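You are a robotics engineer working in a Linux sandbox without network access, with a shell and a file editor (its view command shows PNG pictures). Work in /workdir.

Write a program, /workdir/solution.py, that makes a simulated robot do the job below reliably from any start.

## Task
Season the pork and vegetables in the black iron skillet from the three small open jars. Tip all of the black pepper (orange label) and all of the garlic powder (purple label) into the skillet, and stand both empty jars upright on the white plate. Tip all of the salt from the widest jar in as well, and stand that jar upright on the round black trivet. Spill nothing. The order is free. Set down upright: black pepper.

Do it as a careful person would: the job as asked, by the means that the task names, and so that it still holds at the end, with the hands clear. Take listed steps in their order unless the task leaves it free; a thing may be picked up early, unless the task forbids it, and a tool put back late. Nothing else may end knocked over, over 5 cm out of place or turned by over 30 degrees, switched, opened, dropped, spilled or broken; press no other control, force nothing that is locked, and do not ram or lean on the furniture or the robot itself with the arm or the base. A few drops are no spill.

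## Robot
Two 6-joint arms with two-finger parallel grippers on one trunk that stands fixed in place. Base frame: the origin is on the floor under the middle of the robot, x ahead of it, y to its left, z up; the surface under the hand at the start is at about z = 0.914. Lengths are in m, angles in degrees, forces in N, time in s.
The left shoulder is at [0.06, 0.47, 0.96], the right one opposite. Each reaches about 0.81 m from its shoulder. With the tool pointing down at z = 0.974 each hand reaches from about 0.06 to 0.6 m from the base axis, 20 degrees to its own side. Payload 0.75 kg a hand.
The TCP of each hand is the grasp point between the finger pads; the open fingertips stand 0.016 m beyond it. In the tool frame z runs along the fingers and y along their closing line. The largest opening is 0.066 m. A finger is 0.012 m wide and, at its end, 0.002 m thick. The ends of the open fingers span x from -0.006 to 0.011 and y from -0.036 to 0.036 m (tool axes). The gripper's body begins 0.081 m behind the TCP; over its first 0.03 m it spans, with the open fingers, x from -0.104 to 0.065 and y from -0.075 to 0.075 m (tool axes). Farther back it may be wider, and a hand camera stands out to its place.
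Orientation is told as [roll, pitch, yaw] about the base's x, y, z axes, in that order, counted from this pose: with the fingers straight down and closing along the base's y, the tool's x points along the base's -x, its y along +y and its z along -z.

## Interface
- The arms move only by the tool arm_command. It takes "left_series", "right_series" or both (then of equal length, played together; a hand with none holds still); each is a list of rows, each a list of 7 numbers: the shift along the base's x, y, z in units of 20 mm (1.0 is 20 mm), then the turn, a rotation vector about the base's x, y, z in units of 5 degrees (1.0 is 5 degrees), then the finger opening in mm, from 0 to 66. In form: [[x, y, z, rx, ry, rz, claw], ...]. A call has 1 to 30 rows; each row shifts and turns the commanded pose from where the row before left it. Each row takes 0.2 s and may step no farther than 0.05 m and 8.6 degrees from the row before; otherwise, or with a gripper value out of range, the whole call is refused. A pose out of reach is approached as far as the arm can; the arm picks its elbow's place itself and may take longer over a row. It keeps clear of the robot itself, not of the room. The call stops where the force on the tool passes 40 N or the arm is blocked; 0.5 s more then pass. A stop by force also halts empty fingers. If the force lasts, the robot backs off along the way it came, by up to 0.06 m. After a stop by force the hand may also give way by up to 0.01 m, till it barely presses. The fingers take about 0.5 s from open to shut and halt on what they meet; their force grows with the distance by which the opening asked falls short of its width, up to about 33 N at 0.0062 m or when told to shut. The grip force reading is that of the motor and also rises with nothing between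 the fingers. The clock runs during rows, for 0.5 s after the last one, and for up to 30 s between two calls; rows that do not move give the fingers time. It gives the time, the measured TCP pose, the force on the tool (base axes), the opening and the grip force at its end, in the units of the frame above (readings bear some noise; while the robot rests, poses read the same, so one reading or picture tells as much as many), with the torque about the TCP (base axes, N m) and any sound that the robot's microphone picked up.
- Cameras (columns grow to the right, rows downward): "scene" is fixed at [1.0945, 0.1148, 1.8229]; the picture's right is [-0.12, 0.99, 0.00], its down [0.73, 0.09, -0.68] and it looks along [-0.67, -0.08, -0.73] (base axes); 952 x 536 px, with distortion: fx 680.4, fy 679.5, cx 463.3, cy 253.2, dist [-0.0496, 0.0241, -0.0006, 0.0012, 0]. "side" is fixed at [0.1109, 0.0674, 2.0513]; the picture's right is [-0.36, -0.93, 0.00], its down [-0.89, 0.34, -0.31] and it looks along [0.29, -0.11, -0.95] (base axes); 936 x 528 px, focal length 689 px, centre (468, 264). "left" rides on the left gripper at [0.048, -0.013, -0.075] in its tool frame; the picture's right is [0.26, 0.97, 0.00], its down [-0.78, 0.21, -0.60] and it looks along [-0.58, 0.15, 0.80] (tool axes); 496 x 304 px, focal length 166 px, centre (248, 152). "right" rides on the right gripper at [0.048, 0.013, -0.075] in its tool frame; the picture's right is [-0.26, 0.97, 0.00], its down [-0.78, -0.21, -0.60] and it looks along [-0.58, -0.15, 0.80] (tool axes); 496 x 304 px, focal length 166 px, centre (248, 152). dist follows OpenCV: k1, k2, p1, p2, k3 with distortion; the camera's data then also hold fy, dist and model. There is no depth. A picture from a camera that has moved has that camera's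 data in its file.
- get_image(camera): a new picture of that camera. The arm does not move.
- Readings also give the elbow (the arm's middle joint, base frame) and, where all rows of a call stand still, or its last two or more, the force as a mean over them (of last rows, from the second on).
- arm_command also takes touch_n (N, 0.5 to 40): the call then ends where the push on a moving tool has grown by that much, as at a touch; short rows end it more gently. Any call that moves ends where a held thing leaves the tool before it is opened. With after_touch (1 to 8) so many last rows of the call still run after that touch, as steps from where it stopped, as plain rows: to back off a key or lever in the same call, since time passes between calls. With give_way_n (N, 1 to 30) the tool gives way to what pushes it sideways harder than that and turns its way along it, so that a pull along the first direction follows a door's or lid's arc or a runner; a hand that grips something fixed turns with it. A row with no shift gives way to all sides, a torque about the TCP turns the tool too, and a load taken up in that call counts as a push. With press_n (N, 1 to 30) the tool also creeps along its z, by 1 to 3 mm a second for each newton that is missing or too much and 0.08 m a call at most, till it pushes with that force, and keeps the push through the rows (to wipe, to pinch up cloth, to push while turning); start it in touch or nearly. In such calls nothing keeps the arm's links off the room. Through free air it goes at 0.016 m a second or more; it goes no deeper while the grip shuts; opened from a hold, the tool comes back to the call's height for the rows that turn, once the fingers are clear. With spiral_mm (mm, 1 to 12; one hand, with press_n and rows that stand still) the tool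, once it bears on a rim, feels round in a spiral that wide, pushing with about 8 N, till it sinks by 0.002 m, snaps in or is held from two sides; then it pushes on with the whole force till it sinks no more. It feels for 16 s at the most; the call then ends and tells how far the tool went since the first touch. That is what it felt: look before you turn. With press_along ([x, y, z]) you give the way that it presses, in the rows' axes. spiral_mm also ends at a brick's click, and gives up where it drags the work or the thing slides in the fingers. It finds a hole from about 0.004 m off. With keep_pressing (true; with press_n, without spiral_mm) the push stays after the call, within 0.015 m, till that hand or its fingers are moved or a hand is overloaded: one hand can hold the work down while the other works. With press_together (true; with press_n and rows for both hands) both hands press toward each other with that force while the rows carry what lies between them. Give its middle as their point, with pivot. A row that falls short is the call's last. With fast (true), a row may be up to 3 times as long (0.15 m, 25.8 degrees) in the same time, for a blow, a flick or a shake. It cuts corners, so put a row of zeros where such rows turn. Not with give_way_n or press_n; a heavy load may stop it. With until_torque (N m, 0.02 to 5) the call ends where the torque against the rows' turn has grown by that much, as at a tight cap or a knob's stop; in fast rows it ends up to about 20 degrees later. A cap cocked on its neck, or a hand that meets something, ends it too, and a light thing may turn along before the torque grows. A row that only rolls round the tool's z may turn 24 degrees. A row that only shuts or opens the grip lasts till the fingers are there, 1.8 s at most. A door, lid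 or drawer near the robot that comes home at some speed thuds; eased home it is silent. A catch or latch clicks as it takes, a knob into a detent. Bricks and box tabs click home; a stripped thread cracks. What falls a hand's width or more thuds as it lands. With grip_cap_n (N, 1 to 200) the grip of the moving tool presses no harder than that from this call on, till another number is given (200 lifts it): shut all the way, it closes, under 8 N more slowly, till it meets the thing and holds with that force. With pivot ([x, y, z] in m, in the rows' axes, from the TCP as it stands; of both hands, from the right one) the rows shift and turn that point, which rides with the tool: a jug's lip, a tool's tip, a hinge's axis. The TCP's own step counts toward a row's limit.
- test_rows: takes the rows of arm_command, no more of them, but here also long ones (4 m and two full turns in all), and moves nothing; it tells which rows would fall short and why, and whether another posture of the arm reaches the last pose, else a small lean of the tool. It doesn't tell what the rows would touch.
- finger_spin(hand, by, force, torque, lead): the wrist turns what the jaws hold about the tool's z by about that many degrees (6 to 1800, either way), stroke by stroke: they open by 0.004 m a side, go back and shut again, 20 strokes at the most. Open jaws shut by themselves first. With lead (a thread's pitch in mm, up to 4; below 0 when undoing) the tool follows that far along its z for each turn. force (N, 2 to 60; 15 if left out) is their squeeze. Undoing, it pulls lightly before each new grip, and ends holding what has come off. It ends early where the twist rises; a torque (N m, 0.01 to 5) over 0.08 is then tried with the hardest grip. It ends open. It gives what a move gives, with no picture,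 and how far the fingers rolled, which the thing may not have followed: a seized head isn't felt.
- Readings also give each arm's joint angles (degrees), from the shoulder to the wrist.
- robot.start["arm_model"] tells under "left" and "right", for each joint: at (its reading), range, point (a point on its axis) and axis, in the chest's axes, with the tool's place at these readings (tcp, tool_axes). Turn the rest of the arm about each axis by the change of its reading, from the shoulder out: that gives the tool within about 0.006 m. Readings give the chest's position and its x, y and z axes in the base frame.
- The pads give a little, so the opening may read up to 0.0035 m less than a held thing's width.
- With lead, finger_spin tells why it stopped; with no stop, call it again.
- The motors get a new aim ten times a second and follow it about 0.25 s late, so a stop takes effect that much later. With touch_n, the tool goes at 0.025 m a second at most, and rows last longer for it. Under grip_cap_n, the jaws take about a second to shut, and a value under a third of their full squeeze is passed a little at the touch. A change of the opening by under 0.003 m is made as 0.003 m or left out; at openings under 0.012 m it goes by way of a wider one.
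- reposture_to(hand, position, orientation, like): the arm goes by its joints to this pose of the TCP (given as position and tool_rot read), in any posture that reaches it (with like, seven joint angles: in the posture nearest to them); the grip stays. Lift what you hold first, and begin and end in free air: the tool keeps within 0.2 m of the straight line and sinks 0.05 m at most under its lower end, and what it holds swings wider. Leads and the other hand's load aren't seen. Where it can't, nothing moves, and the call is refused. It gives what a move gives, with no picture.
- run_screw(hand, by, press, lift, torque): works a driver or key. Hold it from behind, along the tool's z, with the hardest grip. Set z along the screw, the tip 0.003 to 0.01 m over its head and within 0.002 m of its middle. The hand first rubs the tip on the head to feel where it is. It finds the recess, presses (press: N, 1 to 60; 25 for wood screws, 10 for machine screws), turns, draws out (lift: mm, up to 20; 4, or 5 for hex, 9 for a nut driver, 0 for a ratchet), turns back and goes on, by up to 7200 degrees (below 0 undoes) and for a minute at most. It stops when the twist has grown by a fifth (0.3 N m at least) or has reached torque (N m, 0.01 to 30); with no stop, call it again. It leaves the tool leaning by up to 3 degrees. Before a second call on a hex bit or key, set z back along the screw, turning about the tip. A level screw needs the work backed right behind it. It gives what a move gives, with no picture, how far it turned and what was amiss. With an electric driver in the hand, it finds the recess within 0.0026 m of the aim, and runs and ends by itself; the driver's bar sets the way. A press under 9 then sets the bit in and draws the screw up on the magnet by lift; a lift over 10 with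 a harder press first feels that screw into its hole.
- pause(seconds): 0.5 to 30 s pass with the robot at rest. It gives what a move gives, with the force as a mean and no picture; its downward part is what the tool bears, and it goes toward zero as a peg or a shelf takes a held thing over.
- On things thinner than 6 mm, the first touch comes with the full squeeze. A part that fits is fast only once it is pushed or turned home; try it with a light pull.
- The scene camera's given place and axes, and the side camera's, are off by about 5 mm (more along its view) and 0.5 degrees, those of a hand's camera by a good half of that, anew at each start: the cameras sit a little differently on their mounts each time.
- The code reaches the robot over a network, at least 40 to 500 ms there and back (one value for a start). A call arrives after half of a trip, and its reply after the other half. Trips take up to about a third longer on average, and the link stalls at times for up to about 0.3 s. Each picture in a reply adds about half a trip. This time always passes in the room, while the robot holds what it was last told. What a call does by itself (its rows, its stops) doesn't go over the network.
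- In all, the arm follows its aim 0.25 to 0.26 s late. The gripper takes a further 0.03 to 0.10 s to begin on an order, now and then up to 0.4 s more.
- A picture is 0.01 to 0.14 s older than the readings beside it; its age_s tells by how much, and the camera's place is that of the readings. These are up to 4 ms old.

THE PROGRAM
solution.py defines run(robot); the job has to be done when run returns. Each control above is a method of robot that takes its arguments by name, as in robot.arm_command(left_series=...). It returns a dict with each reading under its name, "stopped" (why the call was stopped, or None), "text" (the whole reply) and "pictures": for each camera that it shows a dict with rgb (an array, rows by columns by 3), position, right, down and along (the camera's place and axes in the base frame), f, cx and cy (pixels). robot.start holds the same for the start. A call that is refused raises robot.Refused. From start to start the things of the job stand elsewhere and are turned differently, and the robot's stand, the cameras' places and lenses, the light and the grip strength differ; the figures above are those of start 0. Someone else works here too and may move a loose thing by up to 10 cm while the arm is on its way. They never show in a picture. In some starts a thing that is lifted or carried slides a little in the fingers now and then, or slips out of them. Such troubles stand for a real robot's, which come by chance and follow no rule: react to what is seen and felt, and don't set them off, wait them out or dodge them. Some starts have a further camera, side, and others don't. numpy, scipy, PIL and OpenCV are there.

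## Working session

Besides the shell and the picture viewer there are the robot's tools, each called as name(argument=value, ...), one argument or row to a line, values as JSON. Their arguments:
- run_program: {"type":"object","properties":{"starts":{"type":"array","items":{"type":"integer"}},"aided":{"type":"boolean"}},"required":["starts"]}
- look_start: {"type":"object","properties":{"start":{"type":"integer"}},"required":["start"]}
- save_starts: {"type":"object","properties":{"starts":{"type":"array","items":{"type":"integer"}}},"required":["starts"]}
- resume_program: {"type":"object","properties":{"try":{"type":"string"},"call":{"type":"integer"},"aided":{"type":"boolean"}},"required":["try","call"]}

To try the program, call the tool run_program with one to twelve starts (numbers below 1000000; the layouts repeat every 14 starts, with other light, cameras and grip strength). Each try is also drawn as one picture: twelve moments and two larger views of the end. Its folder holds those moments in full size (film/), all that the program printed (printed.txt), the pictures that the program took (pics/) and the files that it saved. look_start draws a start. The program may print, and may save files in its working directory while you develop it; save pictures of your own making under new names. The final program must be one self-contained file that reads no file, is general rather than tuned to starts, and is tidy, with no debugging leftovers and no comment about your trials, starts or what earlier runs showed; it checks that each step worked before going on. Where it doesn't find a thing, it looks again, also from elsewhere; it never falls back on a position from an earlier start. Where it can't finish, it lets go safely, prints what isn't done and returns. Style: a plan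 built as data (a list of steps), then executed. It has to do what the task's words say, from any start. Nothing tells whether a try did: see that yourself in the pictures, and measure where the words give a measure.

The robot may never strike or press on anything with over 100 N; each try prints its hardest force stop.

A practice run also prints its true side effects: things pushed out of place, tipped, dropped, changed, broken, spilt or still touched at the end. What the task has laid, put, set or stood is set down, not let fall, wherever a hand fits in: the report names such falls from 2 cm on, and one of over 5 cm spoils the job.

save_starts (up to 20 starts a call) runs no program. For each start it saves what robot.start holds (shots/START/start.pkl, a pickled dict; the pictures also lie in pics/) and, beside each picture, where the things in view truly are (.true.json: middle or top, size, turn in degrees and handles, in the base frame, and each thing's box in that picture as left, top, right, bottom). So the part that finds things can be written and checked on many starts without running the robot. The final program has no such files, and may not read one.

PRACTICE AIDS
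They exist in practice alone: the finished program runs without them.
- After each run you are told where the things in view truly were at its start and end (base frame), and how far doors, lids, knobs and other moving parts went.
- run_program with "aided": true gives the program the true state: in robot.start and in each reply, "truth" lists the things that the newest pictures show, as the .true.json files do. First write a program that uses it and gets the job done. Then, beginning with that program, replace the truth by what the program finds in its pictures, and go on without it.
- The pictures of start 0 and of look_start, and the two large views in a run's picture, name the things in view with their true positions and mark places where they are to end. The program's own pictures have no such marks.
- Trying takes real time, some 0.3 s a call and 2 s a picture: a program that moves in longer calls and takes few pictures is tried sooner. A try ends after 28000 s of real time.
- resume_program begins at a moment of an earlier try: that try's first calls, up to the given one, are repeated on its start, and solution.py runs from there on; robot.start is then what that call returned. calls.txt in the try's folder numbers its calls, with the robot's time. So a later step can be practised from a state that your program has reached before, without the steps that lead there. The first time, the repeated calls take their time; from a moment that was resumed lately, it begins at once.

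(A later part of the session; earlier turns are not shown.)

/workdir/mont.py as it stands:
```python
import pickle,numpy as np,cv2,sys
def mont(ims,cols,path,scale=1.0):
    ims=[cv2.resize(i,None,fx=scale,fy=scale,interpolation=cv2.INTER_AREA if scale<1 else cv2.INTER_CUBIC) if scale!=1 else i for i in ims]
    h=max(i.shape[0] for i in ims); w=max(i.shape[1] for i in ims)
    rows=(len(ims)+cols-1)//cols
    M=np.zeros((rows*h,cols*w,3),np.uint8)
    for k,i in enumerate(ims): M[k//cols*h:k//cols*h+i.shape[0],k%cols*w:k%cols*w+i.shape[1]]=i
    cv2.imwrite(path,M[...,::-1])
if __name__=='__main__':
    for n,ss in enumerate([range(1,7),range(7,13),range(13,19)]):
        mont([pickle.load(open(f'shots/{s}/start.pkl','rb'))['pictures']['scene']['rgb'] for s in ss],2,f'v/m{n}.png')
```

View /workdir/v/m0.png

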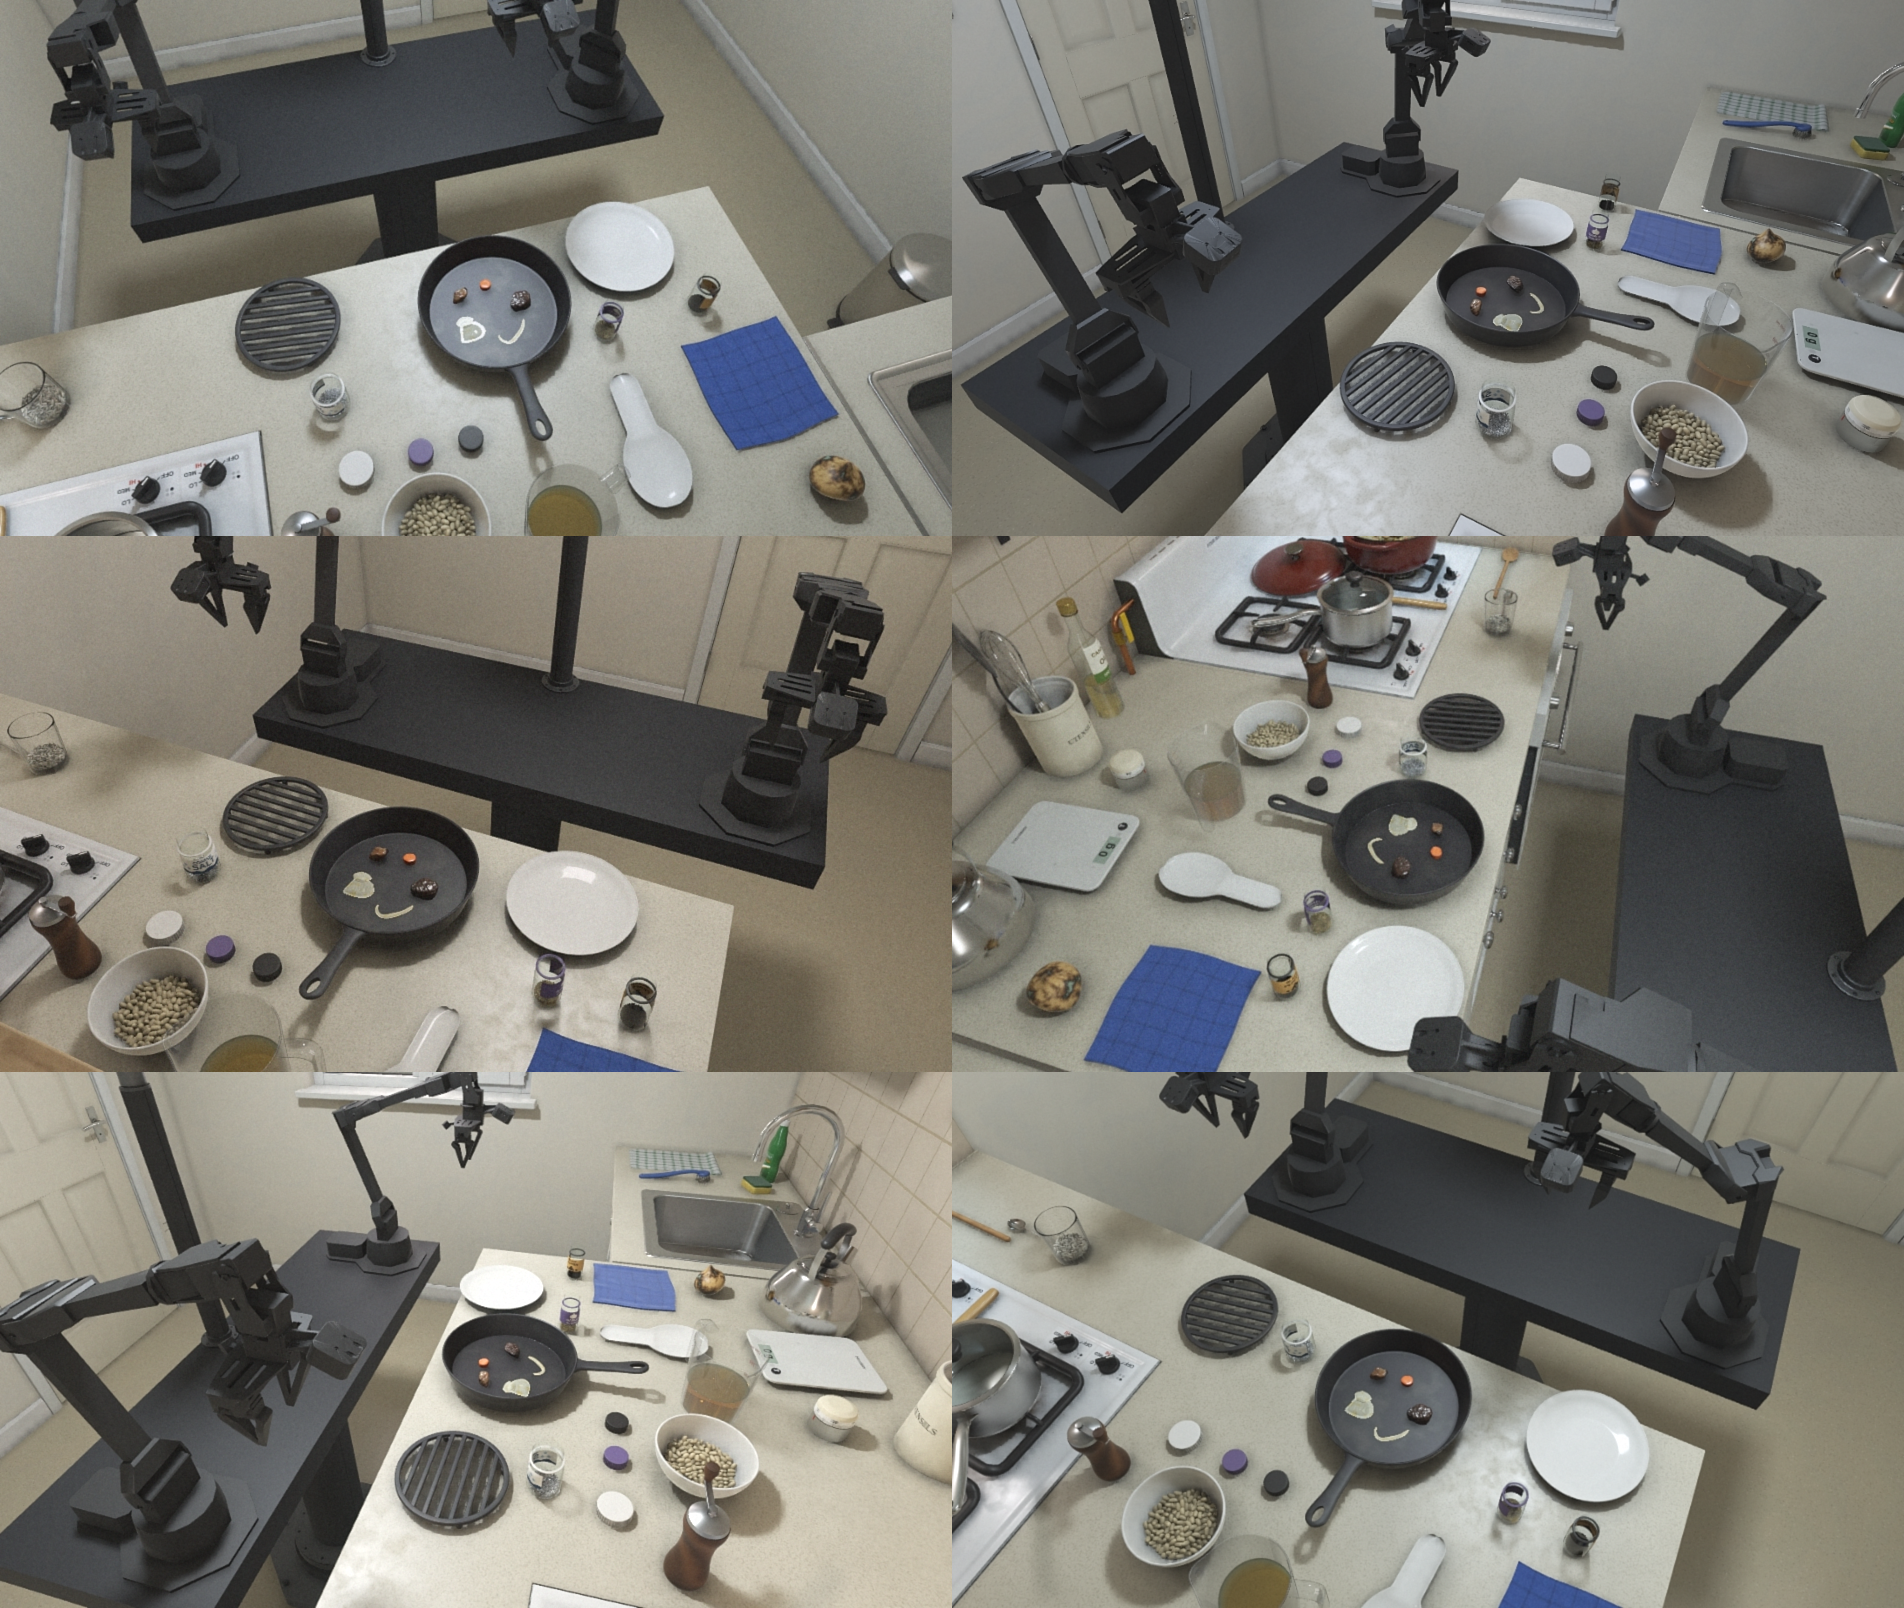

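View /workdir/v/m1.png

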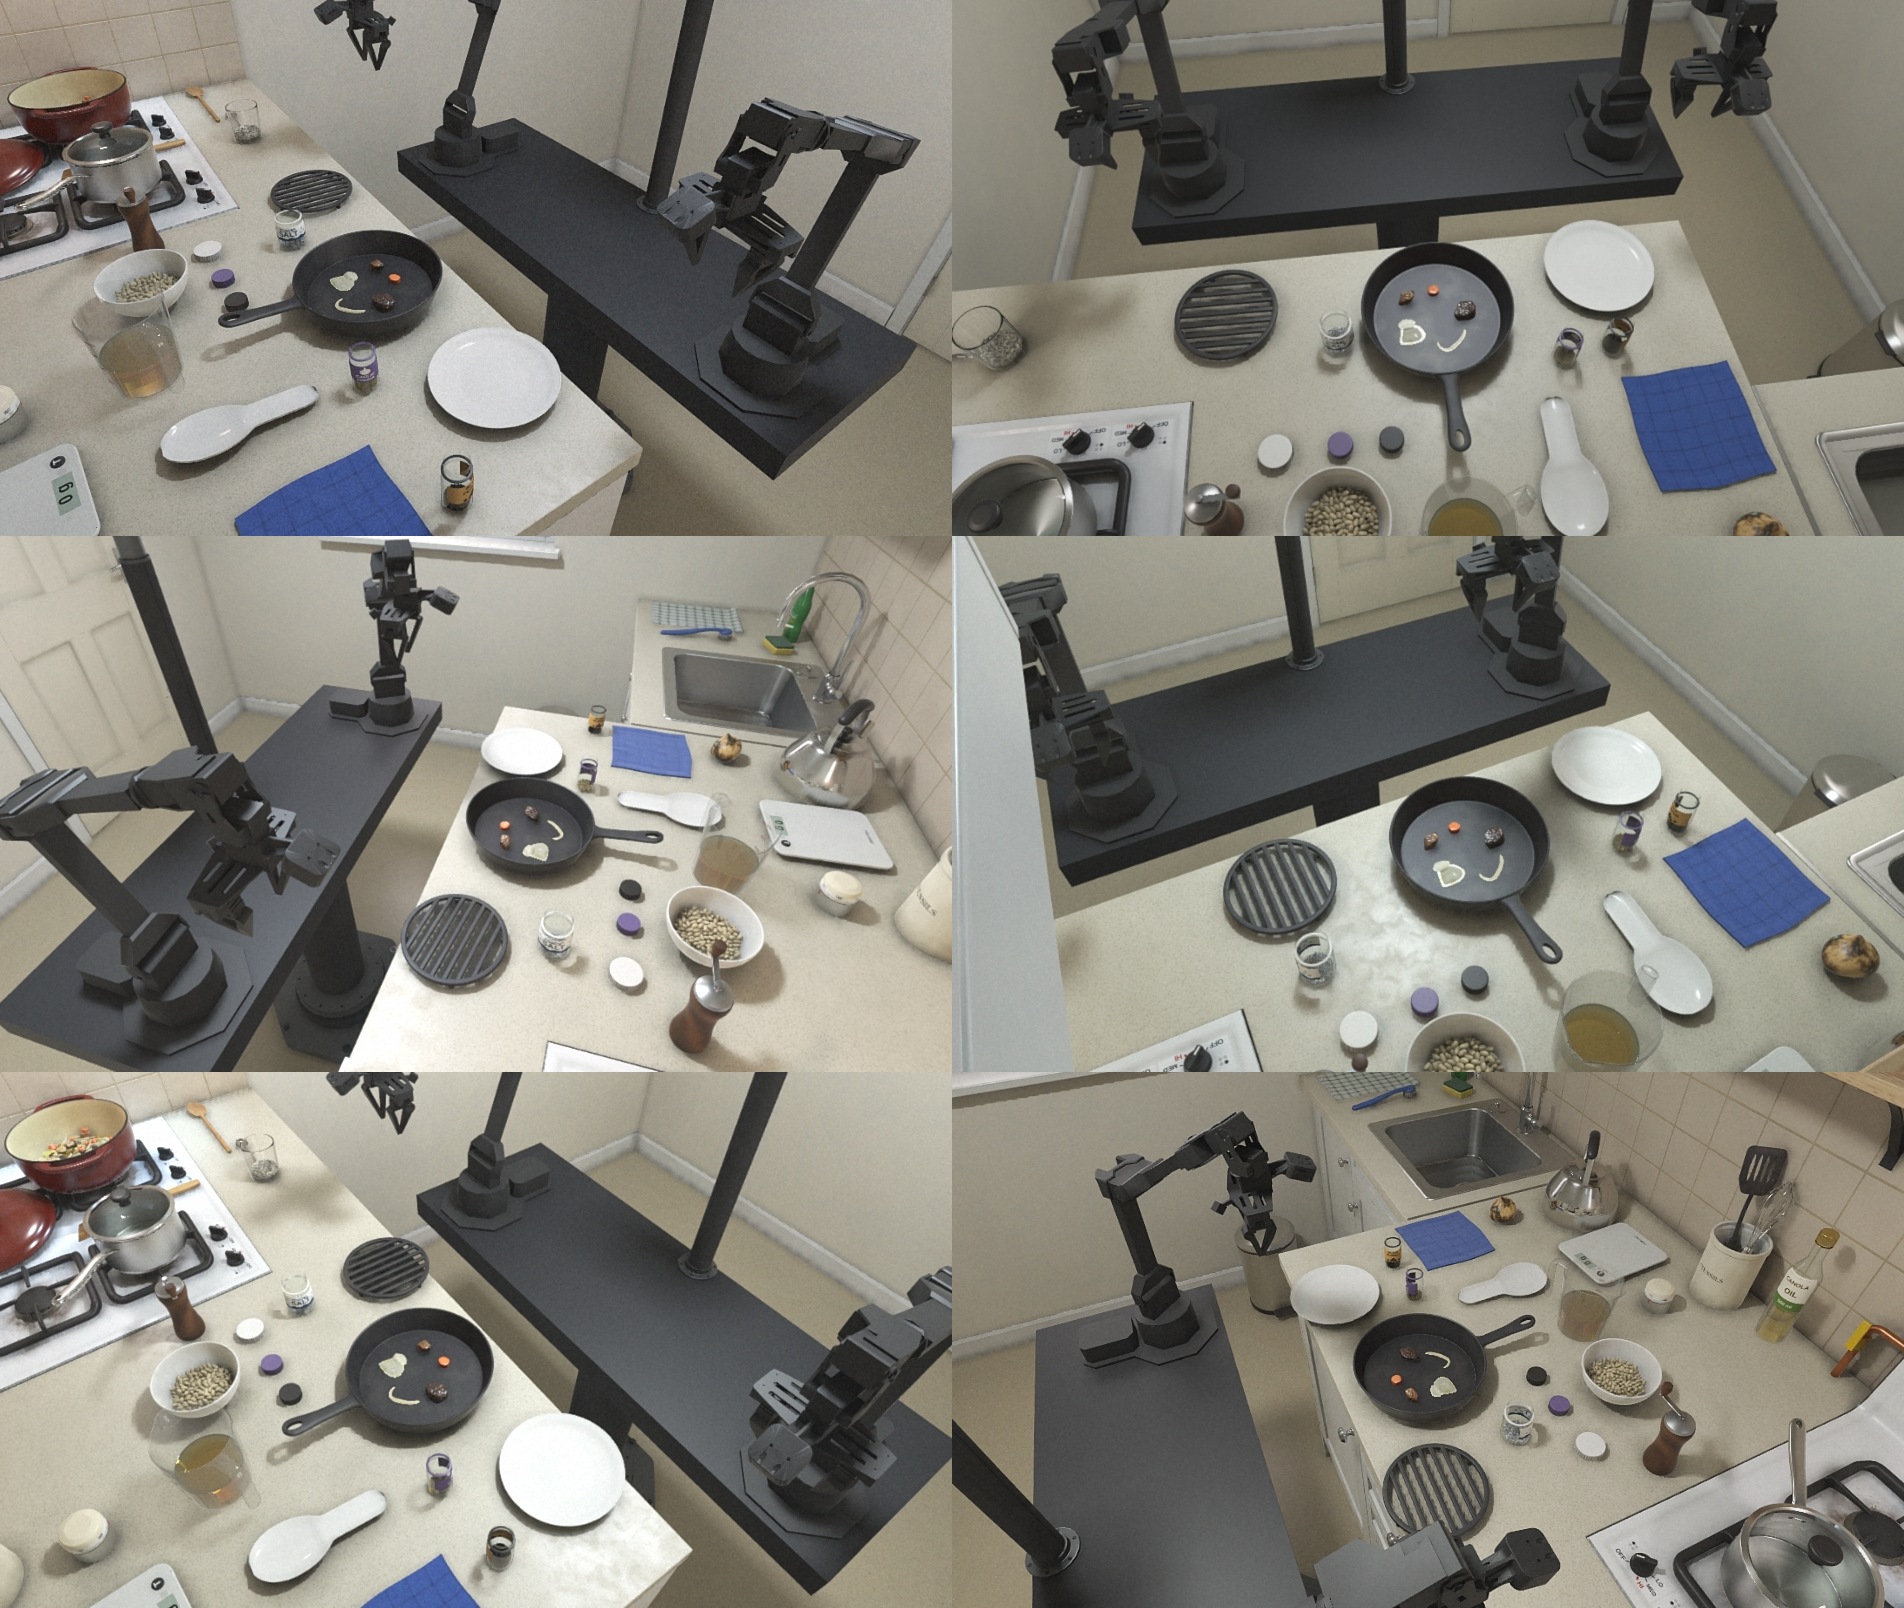

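```bash
cd /workdir; cat > common.py <<'E'
import pickle,json,glob,numpy as np,cv2
from mont import mont
def load(s):
    d=pickle.load(open(f'shots/{s}/start.pkl','rb'))
    T={}
    for f in glob.glob(f'shots/{s}/pics/*.true.json'):
        for t in json.load(open(f))['things']: T[t['name']]=t
    return d,T
def proj(c,P):
    P=np.asarray(P,float)-np.asarray(c['position'])
    x,y,z=P@np.asarray(c['right']),P@np.asarray(c['down']),P@np.asarray(c['along'])
    x,y=x/z,y/z
    if 'dist' in c:
        k1,k2,p1,p2,k3=c['dist']; r=x*x+y*y; k=1+k1*r+k2*r*r+k3*r**3
        x,y=x*k+2*p1*x*y+p2*(r+2*x*x),y*k+p1*(r+2*y*y)+2*p2*x*y
    return np.stack([c['cx']+c['f']*x,c['cy']+c.get('fy',c['f'])*y],-1)
E
cat > crops.py <<'E'
from common import *
ims=[]
for s in range(0,10):
    d,T=load(s)
    for cam in('scene','side'):
      c=d['pictures'][cam]
      for n in('black pepper jar','garlic powder jar','coarse salt jar'):
        u,v=proj(c,T[n]['centre'])
        ims.append(cv2.resize(cv2.getRectSubPix(c['rgb'],(76,76),(float(u),float(v))),None,fx=2.1,fy=2.1,interpolation=cv2.INTER_CUBIC))
mont(ims,12,'v/c.png')
for s in range(20): 
    d,T=load(s); c=d['pictures']['side']; print(s,c['position'],c['along'],c['f'],c['rgb'].shape, d['left_tool_rot'])
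E
python3 crops.py
```

```text
0 [0.1109 0.0674 2.0513] [ 0.2881 -0.1096 -0.9513] 689.2 (528, 936, 3) [0.0, 0.5, 0.1]
1 [ 0.5162 -0.1224  2.1072] [ 0.0541  0.1367 -0.9891] 438.9 (528, 936, 3) [0.3, 0.4, -0.2]
2 [0.8078 0.0876 2.0643] [-0.3029 -0.0287 -0.9526] 691.8 (528, 936, 3) [0.5, 0.4, 0.0]
3 [0.7241 0.026  2.09  ] [-0.2261 -0.0065 -0.9741] 673.8 (528, 936, 3) [-0.1, 0.5, -0.1]
4 [0.8132 0.2679 2.049 ] [-0.3549 -0.202  -0.9128] 640.1 (528, 936, 3) [0.1, 0.4, 0.1]
5 [0.6412 0.0146 2.0821] [-0.1962  0.0085 -0.9805] 645.7 (528, 936, 3) [0.0, 0.4, -0.1]
6 [0.5136 0.0612 2.1071] [ 0.0201 -0.0596 -0.998 ] 508.4 (528, 936, 3) [0.3, 0.3, -0.1]
7 [0.6699 0.109  2.0983] [-0.2087 -0.055  -0.9764] 678.5 (528, 936, 3) [-0.1, 0.4, -0.1]
8 [ 0.3825 -0.0941  2.0816] [ 0.0481  0.0558 -0.9973] 463.5 (528, 936, 3) [-0.1, 0.5, -0.1]
9 [0.6453 0.0522 2.0952] [-0.18   -0.0234 -0.9834] 657.6 (528, 936, 3) [0.4, 0.2, 0.0]
10 [0.2966 0.2209 2.0841] [ 0.1583 -0.167  -0.9732] 535.7 (528, 936, 3) [0.4, 0.4, 0.0]
11 [ 0.8193 -0.1509  2.0052] [-0.3421  0.0864 -0.9357] 638.7 (528, 936, 3) [0.1, 0.4, 0.0]
12 [ 0.6828 -0.1762  2.0699] [-0.2405  0.1599 -0.9574] 668.0 (528, 936, 3) [0.4, 0.3, -0.1]
13 [0.3025 0.3441 1.9967] [ 0.0534 -0.3372 -0.9399] 519.0 (528, 936, 3) [0.1, 0.4, 0.0]
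14 [ 0.696  -0.0146  2.0733] [-0.2828 -0.0212 -0.9589] 688.8 (528, 936, 3) [0.5, 0.3, 0.0]
15 [0.6907 0.1399 2.1176] [-0.2011 -0.0705 -0.977 ] 633.3 (528, 936, 3) [0.0, 0.4, 0.1]
16 [ 0.7605 -0.0681  2.0781] [-0.2339  0.0827 -0.9687] 647.3 (528, 936, 3) [0.4, 0.2, 0.0]
17 [ 0.7892 -0.0645  2.0729] [-0.2537  0.035  -0.9666] 691.9 (528, 936, 3) [-0.1, 0.5, -0.1]
18 [0.3741 0.0439 2.1039] [ 0.1339 -0.068  -0.9887] 725.3 (528, 936, 3) [0.1, 0.3, 0.1]
19 [ 0.424  -0.0555  2.0898] [ 0.0367  0.0419 -0.9984] 453.2 (528, 936, 3) [0.0, 0.4, 0.0]
```

View /workdir/v/c.png

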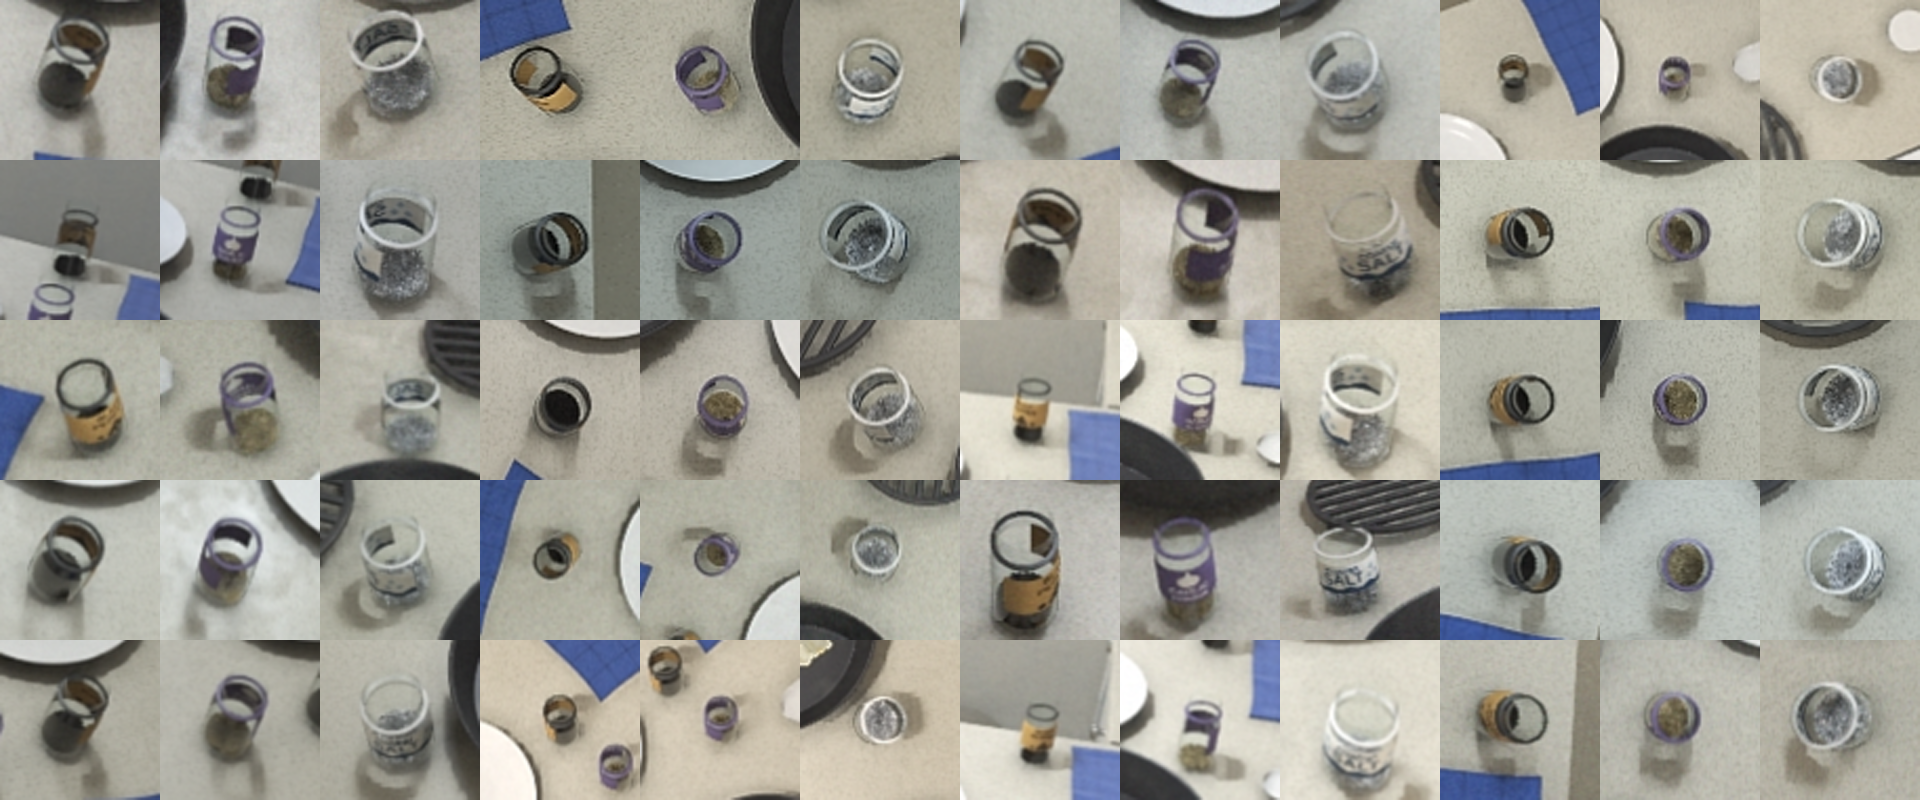

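save_starts(
  starts=[100,101,102,103,104,105,106,107,108,109,5000,5001,5002,5003,77777,77778,123456,654321,900001,900002],
)

```text
shots/100: start.pkl, pics/000_scene.true.json, pics/000_right.true.json, pics/000_left.true.json, pics/000_side.true.json
shots/101: start.pkl, pics/000_scene.true.json, pics/000_right.true.json, pics/000_left.true.json, pics/000_side.true.json
shots/102: start.pkl, pics/000_scene.true.json, pics/000_right.true.json, pics/000_left.true.json, pics/000_side.true.json
shots/103: start.pkl, pics/000_scene.true.json, pics/000_right.true.json, pics/000_left.true.json, pics/000_side.true.json
shots/104: start.pkl, pics/000_scene.true.json, pics/000_right.true.json, pics/000_left.true.json, pics/000_side.true.json
shots/105: start.pkl, pics/000_scene.true.json, pics/000_right.true.json, pics/000_left.true.json, pics/000_side.true.json
shots/106: start.pkl, pics/000_scene.true.json, pics/000_right.true.json, pics/000_left.true.json, pics/000_side.true.json
shots/107: start.pkl, pics/000_scene.true.json, pics/000_right.true.json, pics/000_left.true.json, pics/000_side.true.json
shots/108: start.pkl, pics/000_scene.true.json, pics/000_right.true.json, pics/000_left.true.json, pics/000_side.true.json
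shots/109: start.pkl, pics/000_scene.true.json, pics/000_right.true.json, pics/000_left.true.json, pics/000_side.true.json
shots/5000: start.pkl, pics/000_scene.true.json, pics/000_right.true.json, pics/000_left.true.json, pics/000_side.true.json
shots/5001: start.pkl, pics/000_scene.true.json, pics/000_right.true.json, pics/000_left.true.json, pics/000_side.true.json
shots/5002: start.pkl, pics/000_scene.true.json, pics/000_right.true.json, pics/000_left.true.json, pics/000_side.true.json
shots/5003: start.pkl, pics/000_scene.true.json, pics/000_right.true.json, pics/000_left.true.json, pics/000_side.true.json
shots/77777: start.pkl, pics/000_scene.true.json, pics/000_right.true.json, pics/000_left.true.json, pics/000_side.true.json
shots/77778: start.pkl, pics/000_scene.true.json, pics/000_right.true.json, pics/000_left.true.json, pics/000_side.true.json
shots/123456: start.pkl, pics/000_scene.true.json, pics/000_right.true.json, pics/000_left.true.json, pics/000_side.true.json
shots/654321: start.pkl, pics/000_scene.true.json, pics/000_right.true.json, pics/000_left.true.json, pics/000_side.true.json
shots/900001: start.pkl, pics/000_scene.true.json, pics/000_right.true.json, pics/000_left.true.json, pics/000_side.true.json
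shots/900002: start.pkl, pics/000_scene.true.json, pics/000_right.true.json, pics/000_left.true.json, pics/000_side.true.json
```

```bash
cd /workdir; cat > hc.py <<'E'
from common import *
import os
from scipy.spatial.transform import Rotation as Ro
np.set_printoptions(precision=4,suppress=True,linewidth=200)
for s in sorted(map(int,os.listdir('shots'))):
    d,T=load(s)
    h='left'
    R=Ro.from_euler('xyz',d[h+'_tool_rot'],degrees=True).as_matrix()@np.diag([-1,1,-1])
    c=d['pictures'][h]
    print(s,len(d['pictures']),R.T@(c['position']-np.array(d[h+'_position'])),R.T@c['along'],c['f'],c['rgb'].shape,d['pictures']['scene']['position'],np.array(d['chest position']), T.get('iron skillet',{}).get('centre'))
E
python3 hc.py
```

```text
0 4 [ 0.0484 -0.0132 -0.0743] [-0.5787  0.1519  0.8012] 166.2 (304, 496, 3) [1.0945 0.1148 1.8229] [-0.     -0.0002  0.9599] [0.523, 0.0, 0.945]
1 4 [ 0.0481 -0.0124 -0.0742] [-0.5764  0.1535  0.8027] 166.2 (304, 496, 3) [ 1.132  -0.1565  1.9313] [ 0.0001 -0.      0.9599] [0.673, 0.05, 0.945]
2 4 [ 0.0487 -0.0122 -0.074 ] [-0.5783  0.1533  0.8013] 166.2 (304, 496, 3) [ 0.811  -0.7941  1.6101] [-0.     -0.0001  0.9601] [0.623, 0.0, 0.945]
3 4 [ 0.0479 -0.0126 -0.074 ] [-0.5772  0.1545  0.8018] 166.2 (304, 496, 3) [1.1917 0.3231 1.7732] [0.0001 0.0002 0.9601] [0.623, -0.05, 0.945]
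4 4 [ 0.0487 -0.0128 -0.0741] [-0.5757  0.1528  0.8033] 166.2 (304, 496, 3) [0.3526 0.691  1.8079] [-0.0001 -0.      0.9599] [0.623, 0.0, 0.945]
5 4 [ 0.0485 -0.0121 -0.0741] [-0.5752  0.1539  0.8035] 166.2 (304, 496, 3) [ 0.6211 -0.83    1.5943] [ 0.0001 -0.      0.96  ] [0.573, -0.05, 0.945]
6 4 [ 0.0487 -0.0125 -0.0741] [-0.5782  0.1521  0.8016] 166.2 (304, 496, 3) [1.0399 0.2748 1.9136] [-0.0001 -0.0003  0.9601] [0.623, 0.0, 0.945]
7 4 [ 0.0483 -0.0135 -0.0743] [-0.5768  0.1522  0.8026] 166.2 (304, 496, 3) [0.891  0.7726 1.6137] [-0.   -0.    0.96] [0.623, 0.0, 0.945]
8 4 [ 0.0485 -0.0122 -0.0744] [-0.5776  0.1527  0.8019] 166.2 (304, 496, 3) [ 1.052  -0.0983  1.9029] [-0.0001  0.0002  0.9599] [0.573, 0.0, 0.945]
9 4 [ 0.0477 -0.0123 -0.0741] [-0.5769  0.1528  0.8024] 166.2 (304, 496, 3) [ 0.6495 -0.7962  1.6782] [0.     0.0001 0.96  ] [0.623, 0.0, 0.945]
10 4 [ 0.0477 -0.0125 -0.0741] [-0.5761  0.1547  0.8027] 166.2 (304, 496, 3) [ 1.0907 -0.3191  1.8447] [-0.0001  0.0001  0.96  ] [0.573, 0.05, 0.945]
11 4 [ 0.0486 -0.0131 -0.0741] [-0.5767  0.1535  0.8024] 166.2 (304, 496, 3) [0.8316 0.5398 1.8264] [ 0.0001 -0.0001  0.9601] [0.573, -0.05, 0.945]
12 4 [ 0.0484 -0.0132 -0.0742] [-0.5776  0.1509  0.8023] 166.2 (304, 496, 3) [ 0.1908 -0.6368  1.8246] [-0.0001  0.0002  0.9599] [0.573, 0.05, 0.945]
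13 4 [ 0.0474 -0.0128 -0.074 ] [-0.576   0.1527  0.8031] 166.2 (304, 496, 3) [ 0.83   -0.4607  1.8019] [ 0.0002 -0.0001  0.9599] [0.473, -0.05, 0.945]
14 4 [ 0.0487 -0.0126 -0.074 ] [-0.5774  0.1523  0.8021] 166.2 (304, 496, 3) [0.7973 0.6594 1.7383] [-0.0001  0.      0.9602] [0.523, 0.0, 0.945]
15 4 [ 0.0479 -0.0125 -0.074 ] [-0.5765  0.1531  0.8026] 166.2 (304, 496, 3) [0.7921 0.7723 1.729 ] [-0.0001 -0.      0.96  ] [0.673, 0.05, 0.945]
16 4 [ 0.0477 -0.0129 -0.074 ] [-0.5765  0.1514  0.8029] 166.2 (304, 496, 3) [ 0.6243 -0.6901  1.8085] [ 0.0002 -0.0001  0.9599] [0.623, 0.0, 0.945]
17 4 [ 0.0487 -0.0126 -0.0739] [-0.578   0.1548  0.8013] 166.2 (304, 496, 3) [0.2437 0.5124 1.9097] [ 0.0001 -0.      0.9599] [0.623, -0.05, 0.945]
18 4 [ 0.0478 -0.0126 -0.0741] [-0.5739  0.1512  0.8049] 166.2 (304, 496, 3) [0.903  0.6427 1.7972] [-0.0001  0.      0.9601] [0.623, 0.0, 0.945]
19 4 [ 0.0488 -0.0127 -0.0742] [-0.5774  0.1515  0.8023] 166.2 (304, 496, 3) [ 1.0801 -0.2218  1.8585] [-0.      0.      0.9599] [0.573, -0.05, 0.945]
100 4 [ 0.0478 -0.0127 -0.0743] [-0.5779  0.1537  0.8015] 166.2 (304, 496, 3) [ 0.5122 -0.8005  1.6786] [0.0001 0.     0.9601] [0.623, 0.0, 0.945]
101 4 [ 0.0487 -0.0133 -0.0742] [-0.5764  0.1532  0.8027] 166.2 (304, 496, 3) [0.5183 0.7828 1.7104] [-0.0002  0.      0.96  ] [0.623, -0.05, 0.945]
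102 4 [ 0.0475 -0.013  -0.0741] [-0.5765  0.1515  0.803 ] 166.2 (304, 496, 3) [ 0.6458 -0.7507  1.7666] [ 0.     -0.0001  0.9601] [0.623, 0.0, 0.945]
103 4 [ 0.0479 -0.0129 -0.0744] [-0.5765  0.1534  0.8026] 166.2 (304, 496, 3) [0.8995 0.5371 1.8152] [-0.      0.      0.9602] [0.573, -0.05, 0.945]
104 4 [ 0.0486 -0.0125 -0.074 ] [-0.5781  0.1536  0.8014] 166.2 (304, 496, 3) [0.3185 0.5758 1.8957] [-0.0001 -0.      0.96  ] [0.623, 0.0, 0.945]
105 4 [ 0.0485 -0.0131 -0.0742] [-0.5773  0.1508  0.8025] 166.2 (304, 496, 3) [0.8639 0.5818 1.8279] [-0.0001  0.      0.96  ] [0.623, 0.0, 0.945]
106 4 [ 0.0476 -0.0129 -0.0743] [-0.5775  0.1531  0.8019] 166.2 (304, 496, 3) [ 0.5457 -0.6538  1.8304] [-0.     -0.      0.9599] [0.573, 0.0, 0.945]
107 4 [ 0.0482 -0.012  -0.0741] [-0.5761  0.1521  0.8032] 166.2 (304, 496, 3) [ 1.1545 -0.1311  1.8665] [-0.    0.    0.96] [0.623, 0.0, 0.945]
108 4 [ 0.048  -0.0133 -0.0743] [-0.5762  0.1521  0.8031] 166.2 (304, 496, 3) [0.3219 1.1362 1.8367] [ 0.     -0.0001  0.9599] [0.573, 0.05, 0.945]
109 4 [ 0.0484 -0.013  -0.0741] [-0.5774  0.1544  0.8018] 166.2 (304, 496, 3) [1.1096 0.3195 1.7572] [-0.0001 -0.      0.96  ] [0.573, -0.05, 0.945]
5000 4 [ 0.049  -0.0126 -0.0746] [-0.5758  0.1524  0.8033] 166.2 (304, 496, 3) [ 1.0973 -0.2567  1.8798] [-0.   -0.    0.96] [0.623, 0.0, 0.945]
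5001 4 [ 0.0476 -0.0132 -0.074 ] [-0.5769  0.1544  0.802 ] 166.2 (304, 496, 3) [1.1647 0.1764 1.8538] [-0.0002 -0.0001  0.96  ] [0.623, -0.05, 0.945]
5002 4 [ 0.0483 -0.0122 -0.0743] [-0.5752  0.1508  0.804 ] 166.2 (304, 496, 3) [ 0.6391 -0.7218  1.8007] [-0.     -0.      0.9602] [0.623, 0.0, 0.945]
5003 4 [ 0.0488 -0.0124 -0.074 ] [-0.5766  0.1526  0.8026] 166.2 (304, 496, 3) [ 0.6338 -0.6661  1.8091] [ 0.0001 -0.0001  0.9598] [0.573, -0.05, 0.945]
77777 4 [ 0.0481 -0.0124 -0.0743] [-0.577   0.1535  0.8022] 166.2 (304, 496, 3) [ 0.2043 -0.7223  1.7043] [ 0.0001 -0.0001  0.9601] [0.623, 0.0, 0.945]
77778 4 [ 0.0477 -0.0126 -0.074 ] [-0.576   0.1538  0.8028] 166.2 (304, 496, 3) [ 0.7219 -0.6448  1.8371] [-0.0001 -0.0001  0.9602] [0.573, 0.0, 0.945]
123456 4 [ 0.0473 -0.0127 -0.074 ] [-0.5772  0.1529  0.8022] 166.2 (304, 496, 3) [0.3298 0.5243 1.9392] [-0.0002  0.      0.9599] [0.623, 0.0, 0.945]
654321 4 [ 0.0488 -0.0132 -0.0742] [-0.5762  0.1527  0.8029] 166.2 (304, 496, 3) [0.4883 0.8441 1.613 ] [-0.0001  0.      0.9599] [0.623, -0.05, 0.945]
900001 4 [ 0.0479 -0.0132 -0.0745] [-0.5776  0.1533  0.8018] 166.2 (304, 496, 3) [0.5431 0.756  1.7041] [-0.      0.0002  0.9599] [0.573, -0.05, 0.945]
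900002 4 [ 0.0483 -0.0134 -0.074 ] [-0.5767  0.1526  0.8025] 166.2 (304, 496, 3) [0.7143 0.5242 1.9039] [0.0001 0.     0.9601] [0.573, 0.05, 0.945]
```

```bash
cd /workdir; cat > explib.py <<'E'
import numpy as np, pickle, cv2
from scipy.spatial.transform import Rotation as Ro
np.set_printoptions(precision=4,suppress=True,linewidth=200)
R0=np.diag([-1.,1,-1])
def rot(v): return Ro.from_rotvec(v).as_matrix()
def rv(R): return Ro.from_matrix(R).as_rotvec()
def tool(az,pitch,roll=0):
    a,p=np.radians([az,pitch])
    z=np.array([np.cos(a)*np.cos(p),np.sin(a)*np.cos(p),-np.sin(p)]); y=np.array([-np.sin(a),np.cos(a),0])
    return np.stack([np.cross(y,z),y,z],1)@rot([0,0,np.radians(roll)])
class X:
    def __init__(s,robot):
        s.r=robot; s.last=robot.start; s.log=[('start',robot.start)]; s.truth={}
        s.cmd={h:s.pose(h) for h in('left','right')}; s.claw={'left':66,'right':66}
        s.note(robot.start)
    def note(s,r):
        for t in r.get('truth',[]) or []:
            if isinstance(t,dict) and 'name' in t: s.truth[t['name']]=t
    def pose(s,h):
        return np.array(s.last[h+'_position']),Ro.from_euler('xyz',s.last[h+'_tool_rot'],degrees=True).as_matrix()@R0
    def call(s,tag,name,**k):
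        r=getattr(s.r,name)(**k); s.log.append((tag,r)); s.note(r)
        if 'left_position' in r: s.last=r
        return r
    def go(s,h,p,R,tag='',claw=None,step=0.03,dstep=7,base='cmd',**k):
        p0,Ra=s.cmd[h] if base=='cmd' else s.pose(h)
        if claw is not None: s.claw[h]=claw
        d=np.array(p)-p0; w=np.degrees(rv(R@Ra.T))
        n=int(max(1,np.ceil(np.linalg.norm(d)/step),np.ceil(np.linalg.norm(w)/dstep)))
        rows=[[*map(float,d/n/0.02),*map(float,w/n/5),s.claw[h]]]*n
        for i in range(0,n,30): r=s.call(tag,'arm_command',**{h+'_series':rows[i:i+30]},**k)
        s.cmd[h]=(np.array(p,float),R)
        q,Q=s.pose(h)
        print(tag,'t',r['t'],'err mm',(q-p)*1000,'deg',np.degrees(rv(Q@R.T)),'F',r[h+'_contact_force'],'w',r[h+'_width'],r[h+'_grasp_force'],'q',r[h+'_joint angles'],r['stopped'],list(r['pictures']))
        return r
    def pic(s,c,tag=''):
        return s.call(tag,'get_image',camera=c)
    def save(s): pickle.dump(s.log,open('log.pkl','wb'))
E
cat > exp1.py <<'E'
def run(robot):
    x=X(robot)
    print(type(robot.start['truth']), str(robot.start['truth'])[:600])
    h='left'
    J=np.array(x.truth['black pepper jar']['centre']); g=np.array([J[0],J[1],0.968])
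    az=np.degrees(np.arctan2(J[1]-0.47,J[0]-0.06))
    try:
        r=x.go(h,g+[-0.08,0.02,0.2],tool(az,90),'top'); print(r['text'])
        r=x.pic(h,'top'); print(r['text'], r.keys())
        for i in range(2): x.go(h,*x.cmd[h],'still')
        R=tool(az,35); u=np.array([np.cos(np.radians(az)),np.sin(np.radians(az)),0])
        x.go(h,g-0.04*u+[0,0,0.12],R,'a'); x.pic(h,'a')
        x.go(h,g-0.06*u+[0,0,0.06],R,'b'); x.pic(h,'b')
        x.go(h,g-0.06*u+[0,0,0.02],R,'c'); x.pic(h,'c'); x.pic('scene','c'); x.pic('side','c')
        x.go(h,g-0.06*u+[0,0,0.15],R,'up')
        x.go(h,g-0.06*u+[0,0,0.15],tool(az,45,85),'r')
        x.go(h,g-0.06*u+[0,0,0.15],tool(az,45,170),'d'); x.pic(h,'d')
        x.go(h,g-0.05*u+[0,0,0.07],tool(az,45,170),'e'); x.pic(h,'e'); x.pic('scene','e'); x.pic('side','e')
        r=robot.test_rows(left_series=[[0,0,0,*(tool(az,45)[:,2]*2),66]]); print(r)
    finally: x.save()
E
cat explib.py exp1.py > solution.py
```

```text
(no output)
```

run_program(
  starts=[5],
  aided=true,
)

```text
start 5: the program ran to its end; ended at 30 s after 21 calls; force stops 0; side effects: none; picture: runs/003_start5/film.png
truly, at the start (base frame, m): coarse salt jar middle [0.612, -0.306, 0.954], turned -109.0 degrees; iron skillet middle [0.573, -0.05, 0.945], turned 0.0 degrees; trivet middle [0.47, -0.33, 0.923], turned -91.0 degrees; garlic powder jar middle [0.612, 0.12, 0.957], turned 27.0 degrees; side plate middle [0.442, 0.233, 0.924], turned 78.0 degrees; black pepper jar middle [0.608, 0.351, 0.957], turned -29.0 degrees; oven mode dial middle [0.317, -0.68, 0.812], turned to 0.0 degrees (shut 0.0, open 270.0); rice glass middle [0.49, -0.8, 0.96], turned -90.0 degrees; rear left burner knob middle [0.669, -0.543, 0.925],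 turned to 0.0 degrees (shut 0.0, open 150.0)
truly, at the end (base frame, m): coarse salt jar middle [0.612, -0.306, 0.954], turned -109.0 degrees; iron skillet middle [0.573, -0.05, 0.945], turned 0.0 degrees; trivet middle [0.47, -0.33, 0.923], turned -91.0 degrees; garlic powder jar middle [0.612, 0.12, 0.957], turned 27.0 degrees; side plate middle [0.442, 0.233, 0.924], turned 78.0 degrees; black pepper jar middle [0.608, 0.351, 0.957], turned -29.0 degrees; pot holder middle [0.753, 0.333, 0.917], its own corners [[0.652, 0.425, 0.917], [0.66, 0.238, 0.917], [0.847, 0.244, 0.917], [0.84, 0.431, 0.917]], 100% lying open; smoked pork chunk middle [0.509, -0.003, 0.928], turned -90.0 degrees; oven mode dial middle [0.317, -0.68, 0.812], turned to 0.0 degrees (shut 0.0, open 270.0); spoon rest middle [0.79, 0.11, 0.928], turned -2.0 degrees; mouldy onion middle [0.932, 0.358, 0.949], turned -62.0 degrees; onion sliver middle [0.561, -0.031, 0.923], turned -90.0 degrees; rice glass middle [0.49, -0.8, 0.96], turned -90.0 degrees; rear left burner knob middle [0.669, -0.543, 0.925], turned to 0.0 degrees (shut 0.0, open 150.0); carrot slice middle [0.46, -0.05, 0.925], turned -90.0 degrees
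truly, parts that move: oven mode dial turns from 0 (shut) to 270 (open) degrees: 0 at the start, 0 to 0 on the way, 0 at the end; rear left burner knob turns from 0 (shut) to 150 (open) degrees: 0 at the start, 0 to 0 on the way, 0 at the end
ame': 'coarse salt jar', 'centre': [0.612, -0.306, 0.954], 'size': [0.054, 0.054, 0.08], 'yaw': -109.0, 'tilt': 0, 'foot_top_z': [0.914, 0.994]}, {'name': 'iron skillet', 'centre': [0.573, -0.05, 0.945], 'size': [0.385, 0.26, 0.062], 'yaw': 0.0, 'tilt': 0, 'foot_top_z': [0.914, 0.976], 'handles': [[0.718, -0.05, 0.968]]}, {'name': 'trivet', 'centre': [0.47, -0.33, 0.923], 'size': [0.18, 0.18, 0.018], 'yaw': -91.0, 'tilt': 0, 'foot_top_z': [0.914, 0.932]}, {'name': 'garlic powder jar', 'centre': [0.612, 0.12, 0.957], 'size': [0.04, 0.04, 0.086], 'yaw': 27.0, 'tilt': 0, 'foot_top_z': [0.914, 1.0]}, {'name': 'side plate', 'centre': [0.442, 0.233, 0.924], 'size': [0.2, 0.197, 0.02], 'yaw': 78.0, 'tilt': 0, 'foot_top_z': [0.914, 0.934]}, {'name': 'black pepper jar', 'centre': [0.608, 0.351, 0.957], 'size': [0.04, 0.04, 0.086], 'yaw': -29.0, 'tilt': 0, 'foot_top_z': [0.914, 1.0]}, {'name': 'pot holder', 'centre': [0.753, 0.333, 0.917], 'corners': [[0.847, 0.244, 0.917], [0.84, 0.431, 0.917], [0.652, 0.425, 0.917], [0.66, 0.238, 0.917]], 'top_z': 0.918, 'own_corners': [[0.652, 0.425, 0.917], [0.66, 0.238, 0.917], [0.847, 0.244, 0.917], [0.84, 0.431, 0.917]], 'lies_open': 1.0}, {'name': 'smoked pork chunk', 'centre': [0.509, -0.003, 0.928], 'size': [0.041, 0.031, 0.016], 'yaw': -90.0, 'tilt': 0, 'foot_top_z': [0.92, 0.936]}, {'name': 'oven mode dial', 'centre': [0.317, -0.68, 0.812], 'handles': [[0.314, -0.68, 0.812]], 'moves': 'turns', 'axis': [1.0, 0.0, 0.0], 'pivot': [0.328, -0.68, 0.812], 'now': 0.0, 'shut_open': [0.0, 270.0]}, {'name':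 'spoon rest', 'centre': [0.79, 0.11, 0.928], 'size': [0.218, 0.095, 0.028], 'yaw': -2.0, 'tilt': 0, 'foot_top_z': [0.914, 0.942]}, {'name': 'mouldy onion', 'centre': [0.932, 0.358, 0.949], 'size': [0.074, 0.074, 0.074], 'yaw': -62.0, 'tilt': 16, 'foot_top_z': [0.901, 0.998]}, {'name': 'onion sliver', 'centre': [0.561, -0.031, 0.923], 'size': [0.058, 0.04, 0.008], 'yaw': -90.0, 'tilt': 0, 'foot_top_z': [0.919, 0.926]}, {'name': 'rice glass', 'centre': [0.49, -0.8, 0.96], 'size': [0.08, 0.078, 0.092], 'yaw': -90.0, 'tilt': 0, 'foot_top_z': [0.914, 1.006]}, {'name': 'rear left burner knob', 'centre': [0.669, -0.543, 0.925], 'handles': [[0.669, -0.543, 0.934]], 'moves': 'turns', 'axis': [0.0, 0.0, 1.0], 'pivot': [0.669, -0.543, 0.916], 'now': 0.0, 'shut_open': [0.0, 150.0]}, {'name': 'carrot slice', 'centre': [0.46, -0.05, 0.925], 'size': [0.02, 0.019, 0.011], 'yaw': -90.0, 'tilt': 0, 'foot_top_z': [0.92, 0.931]}], 'pictures': {}}
```

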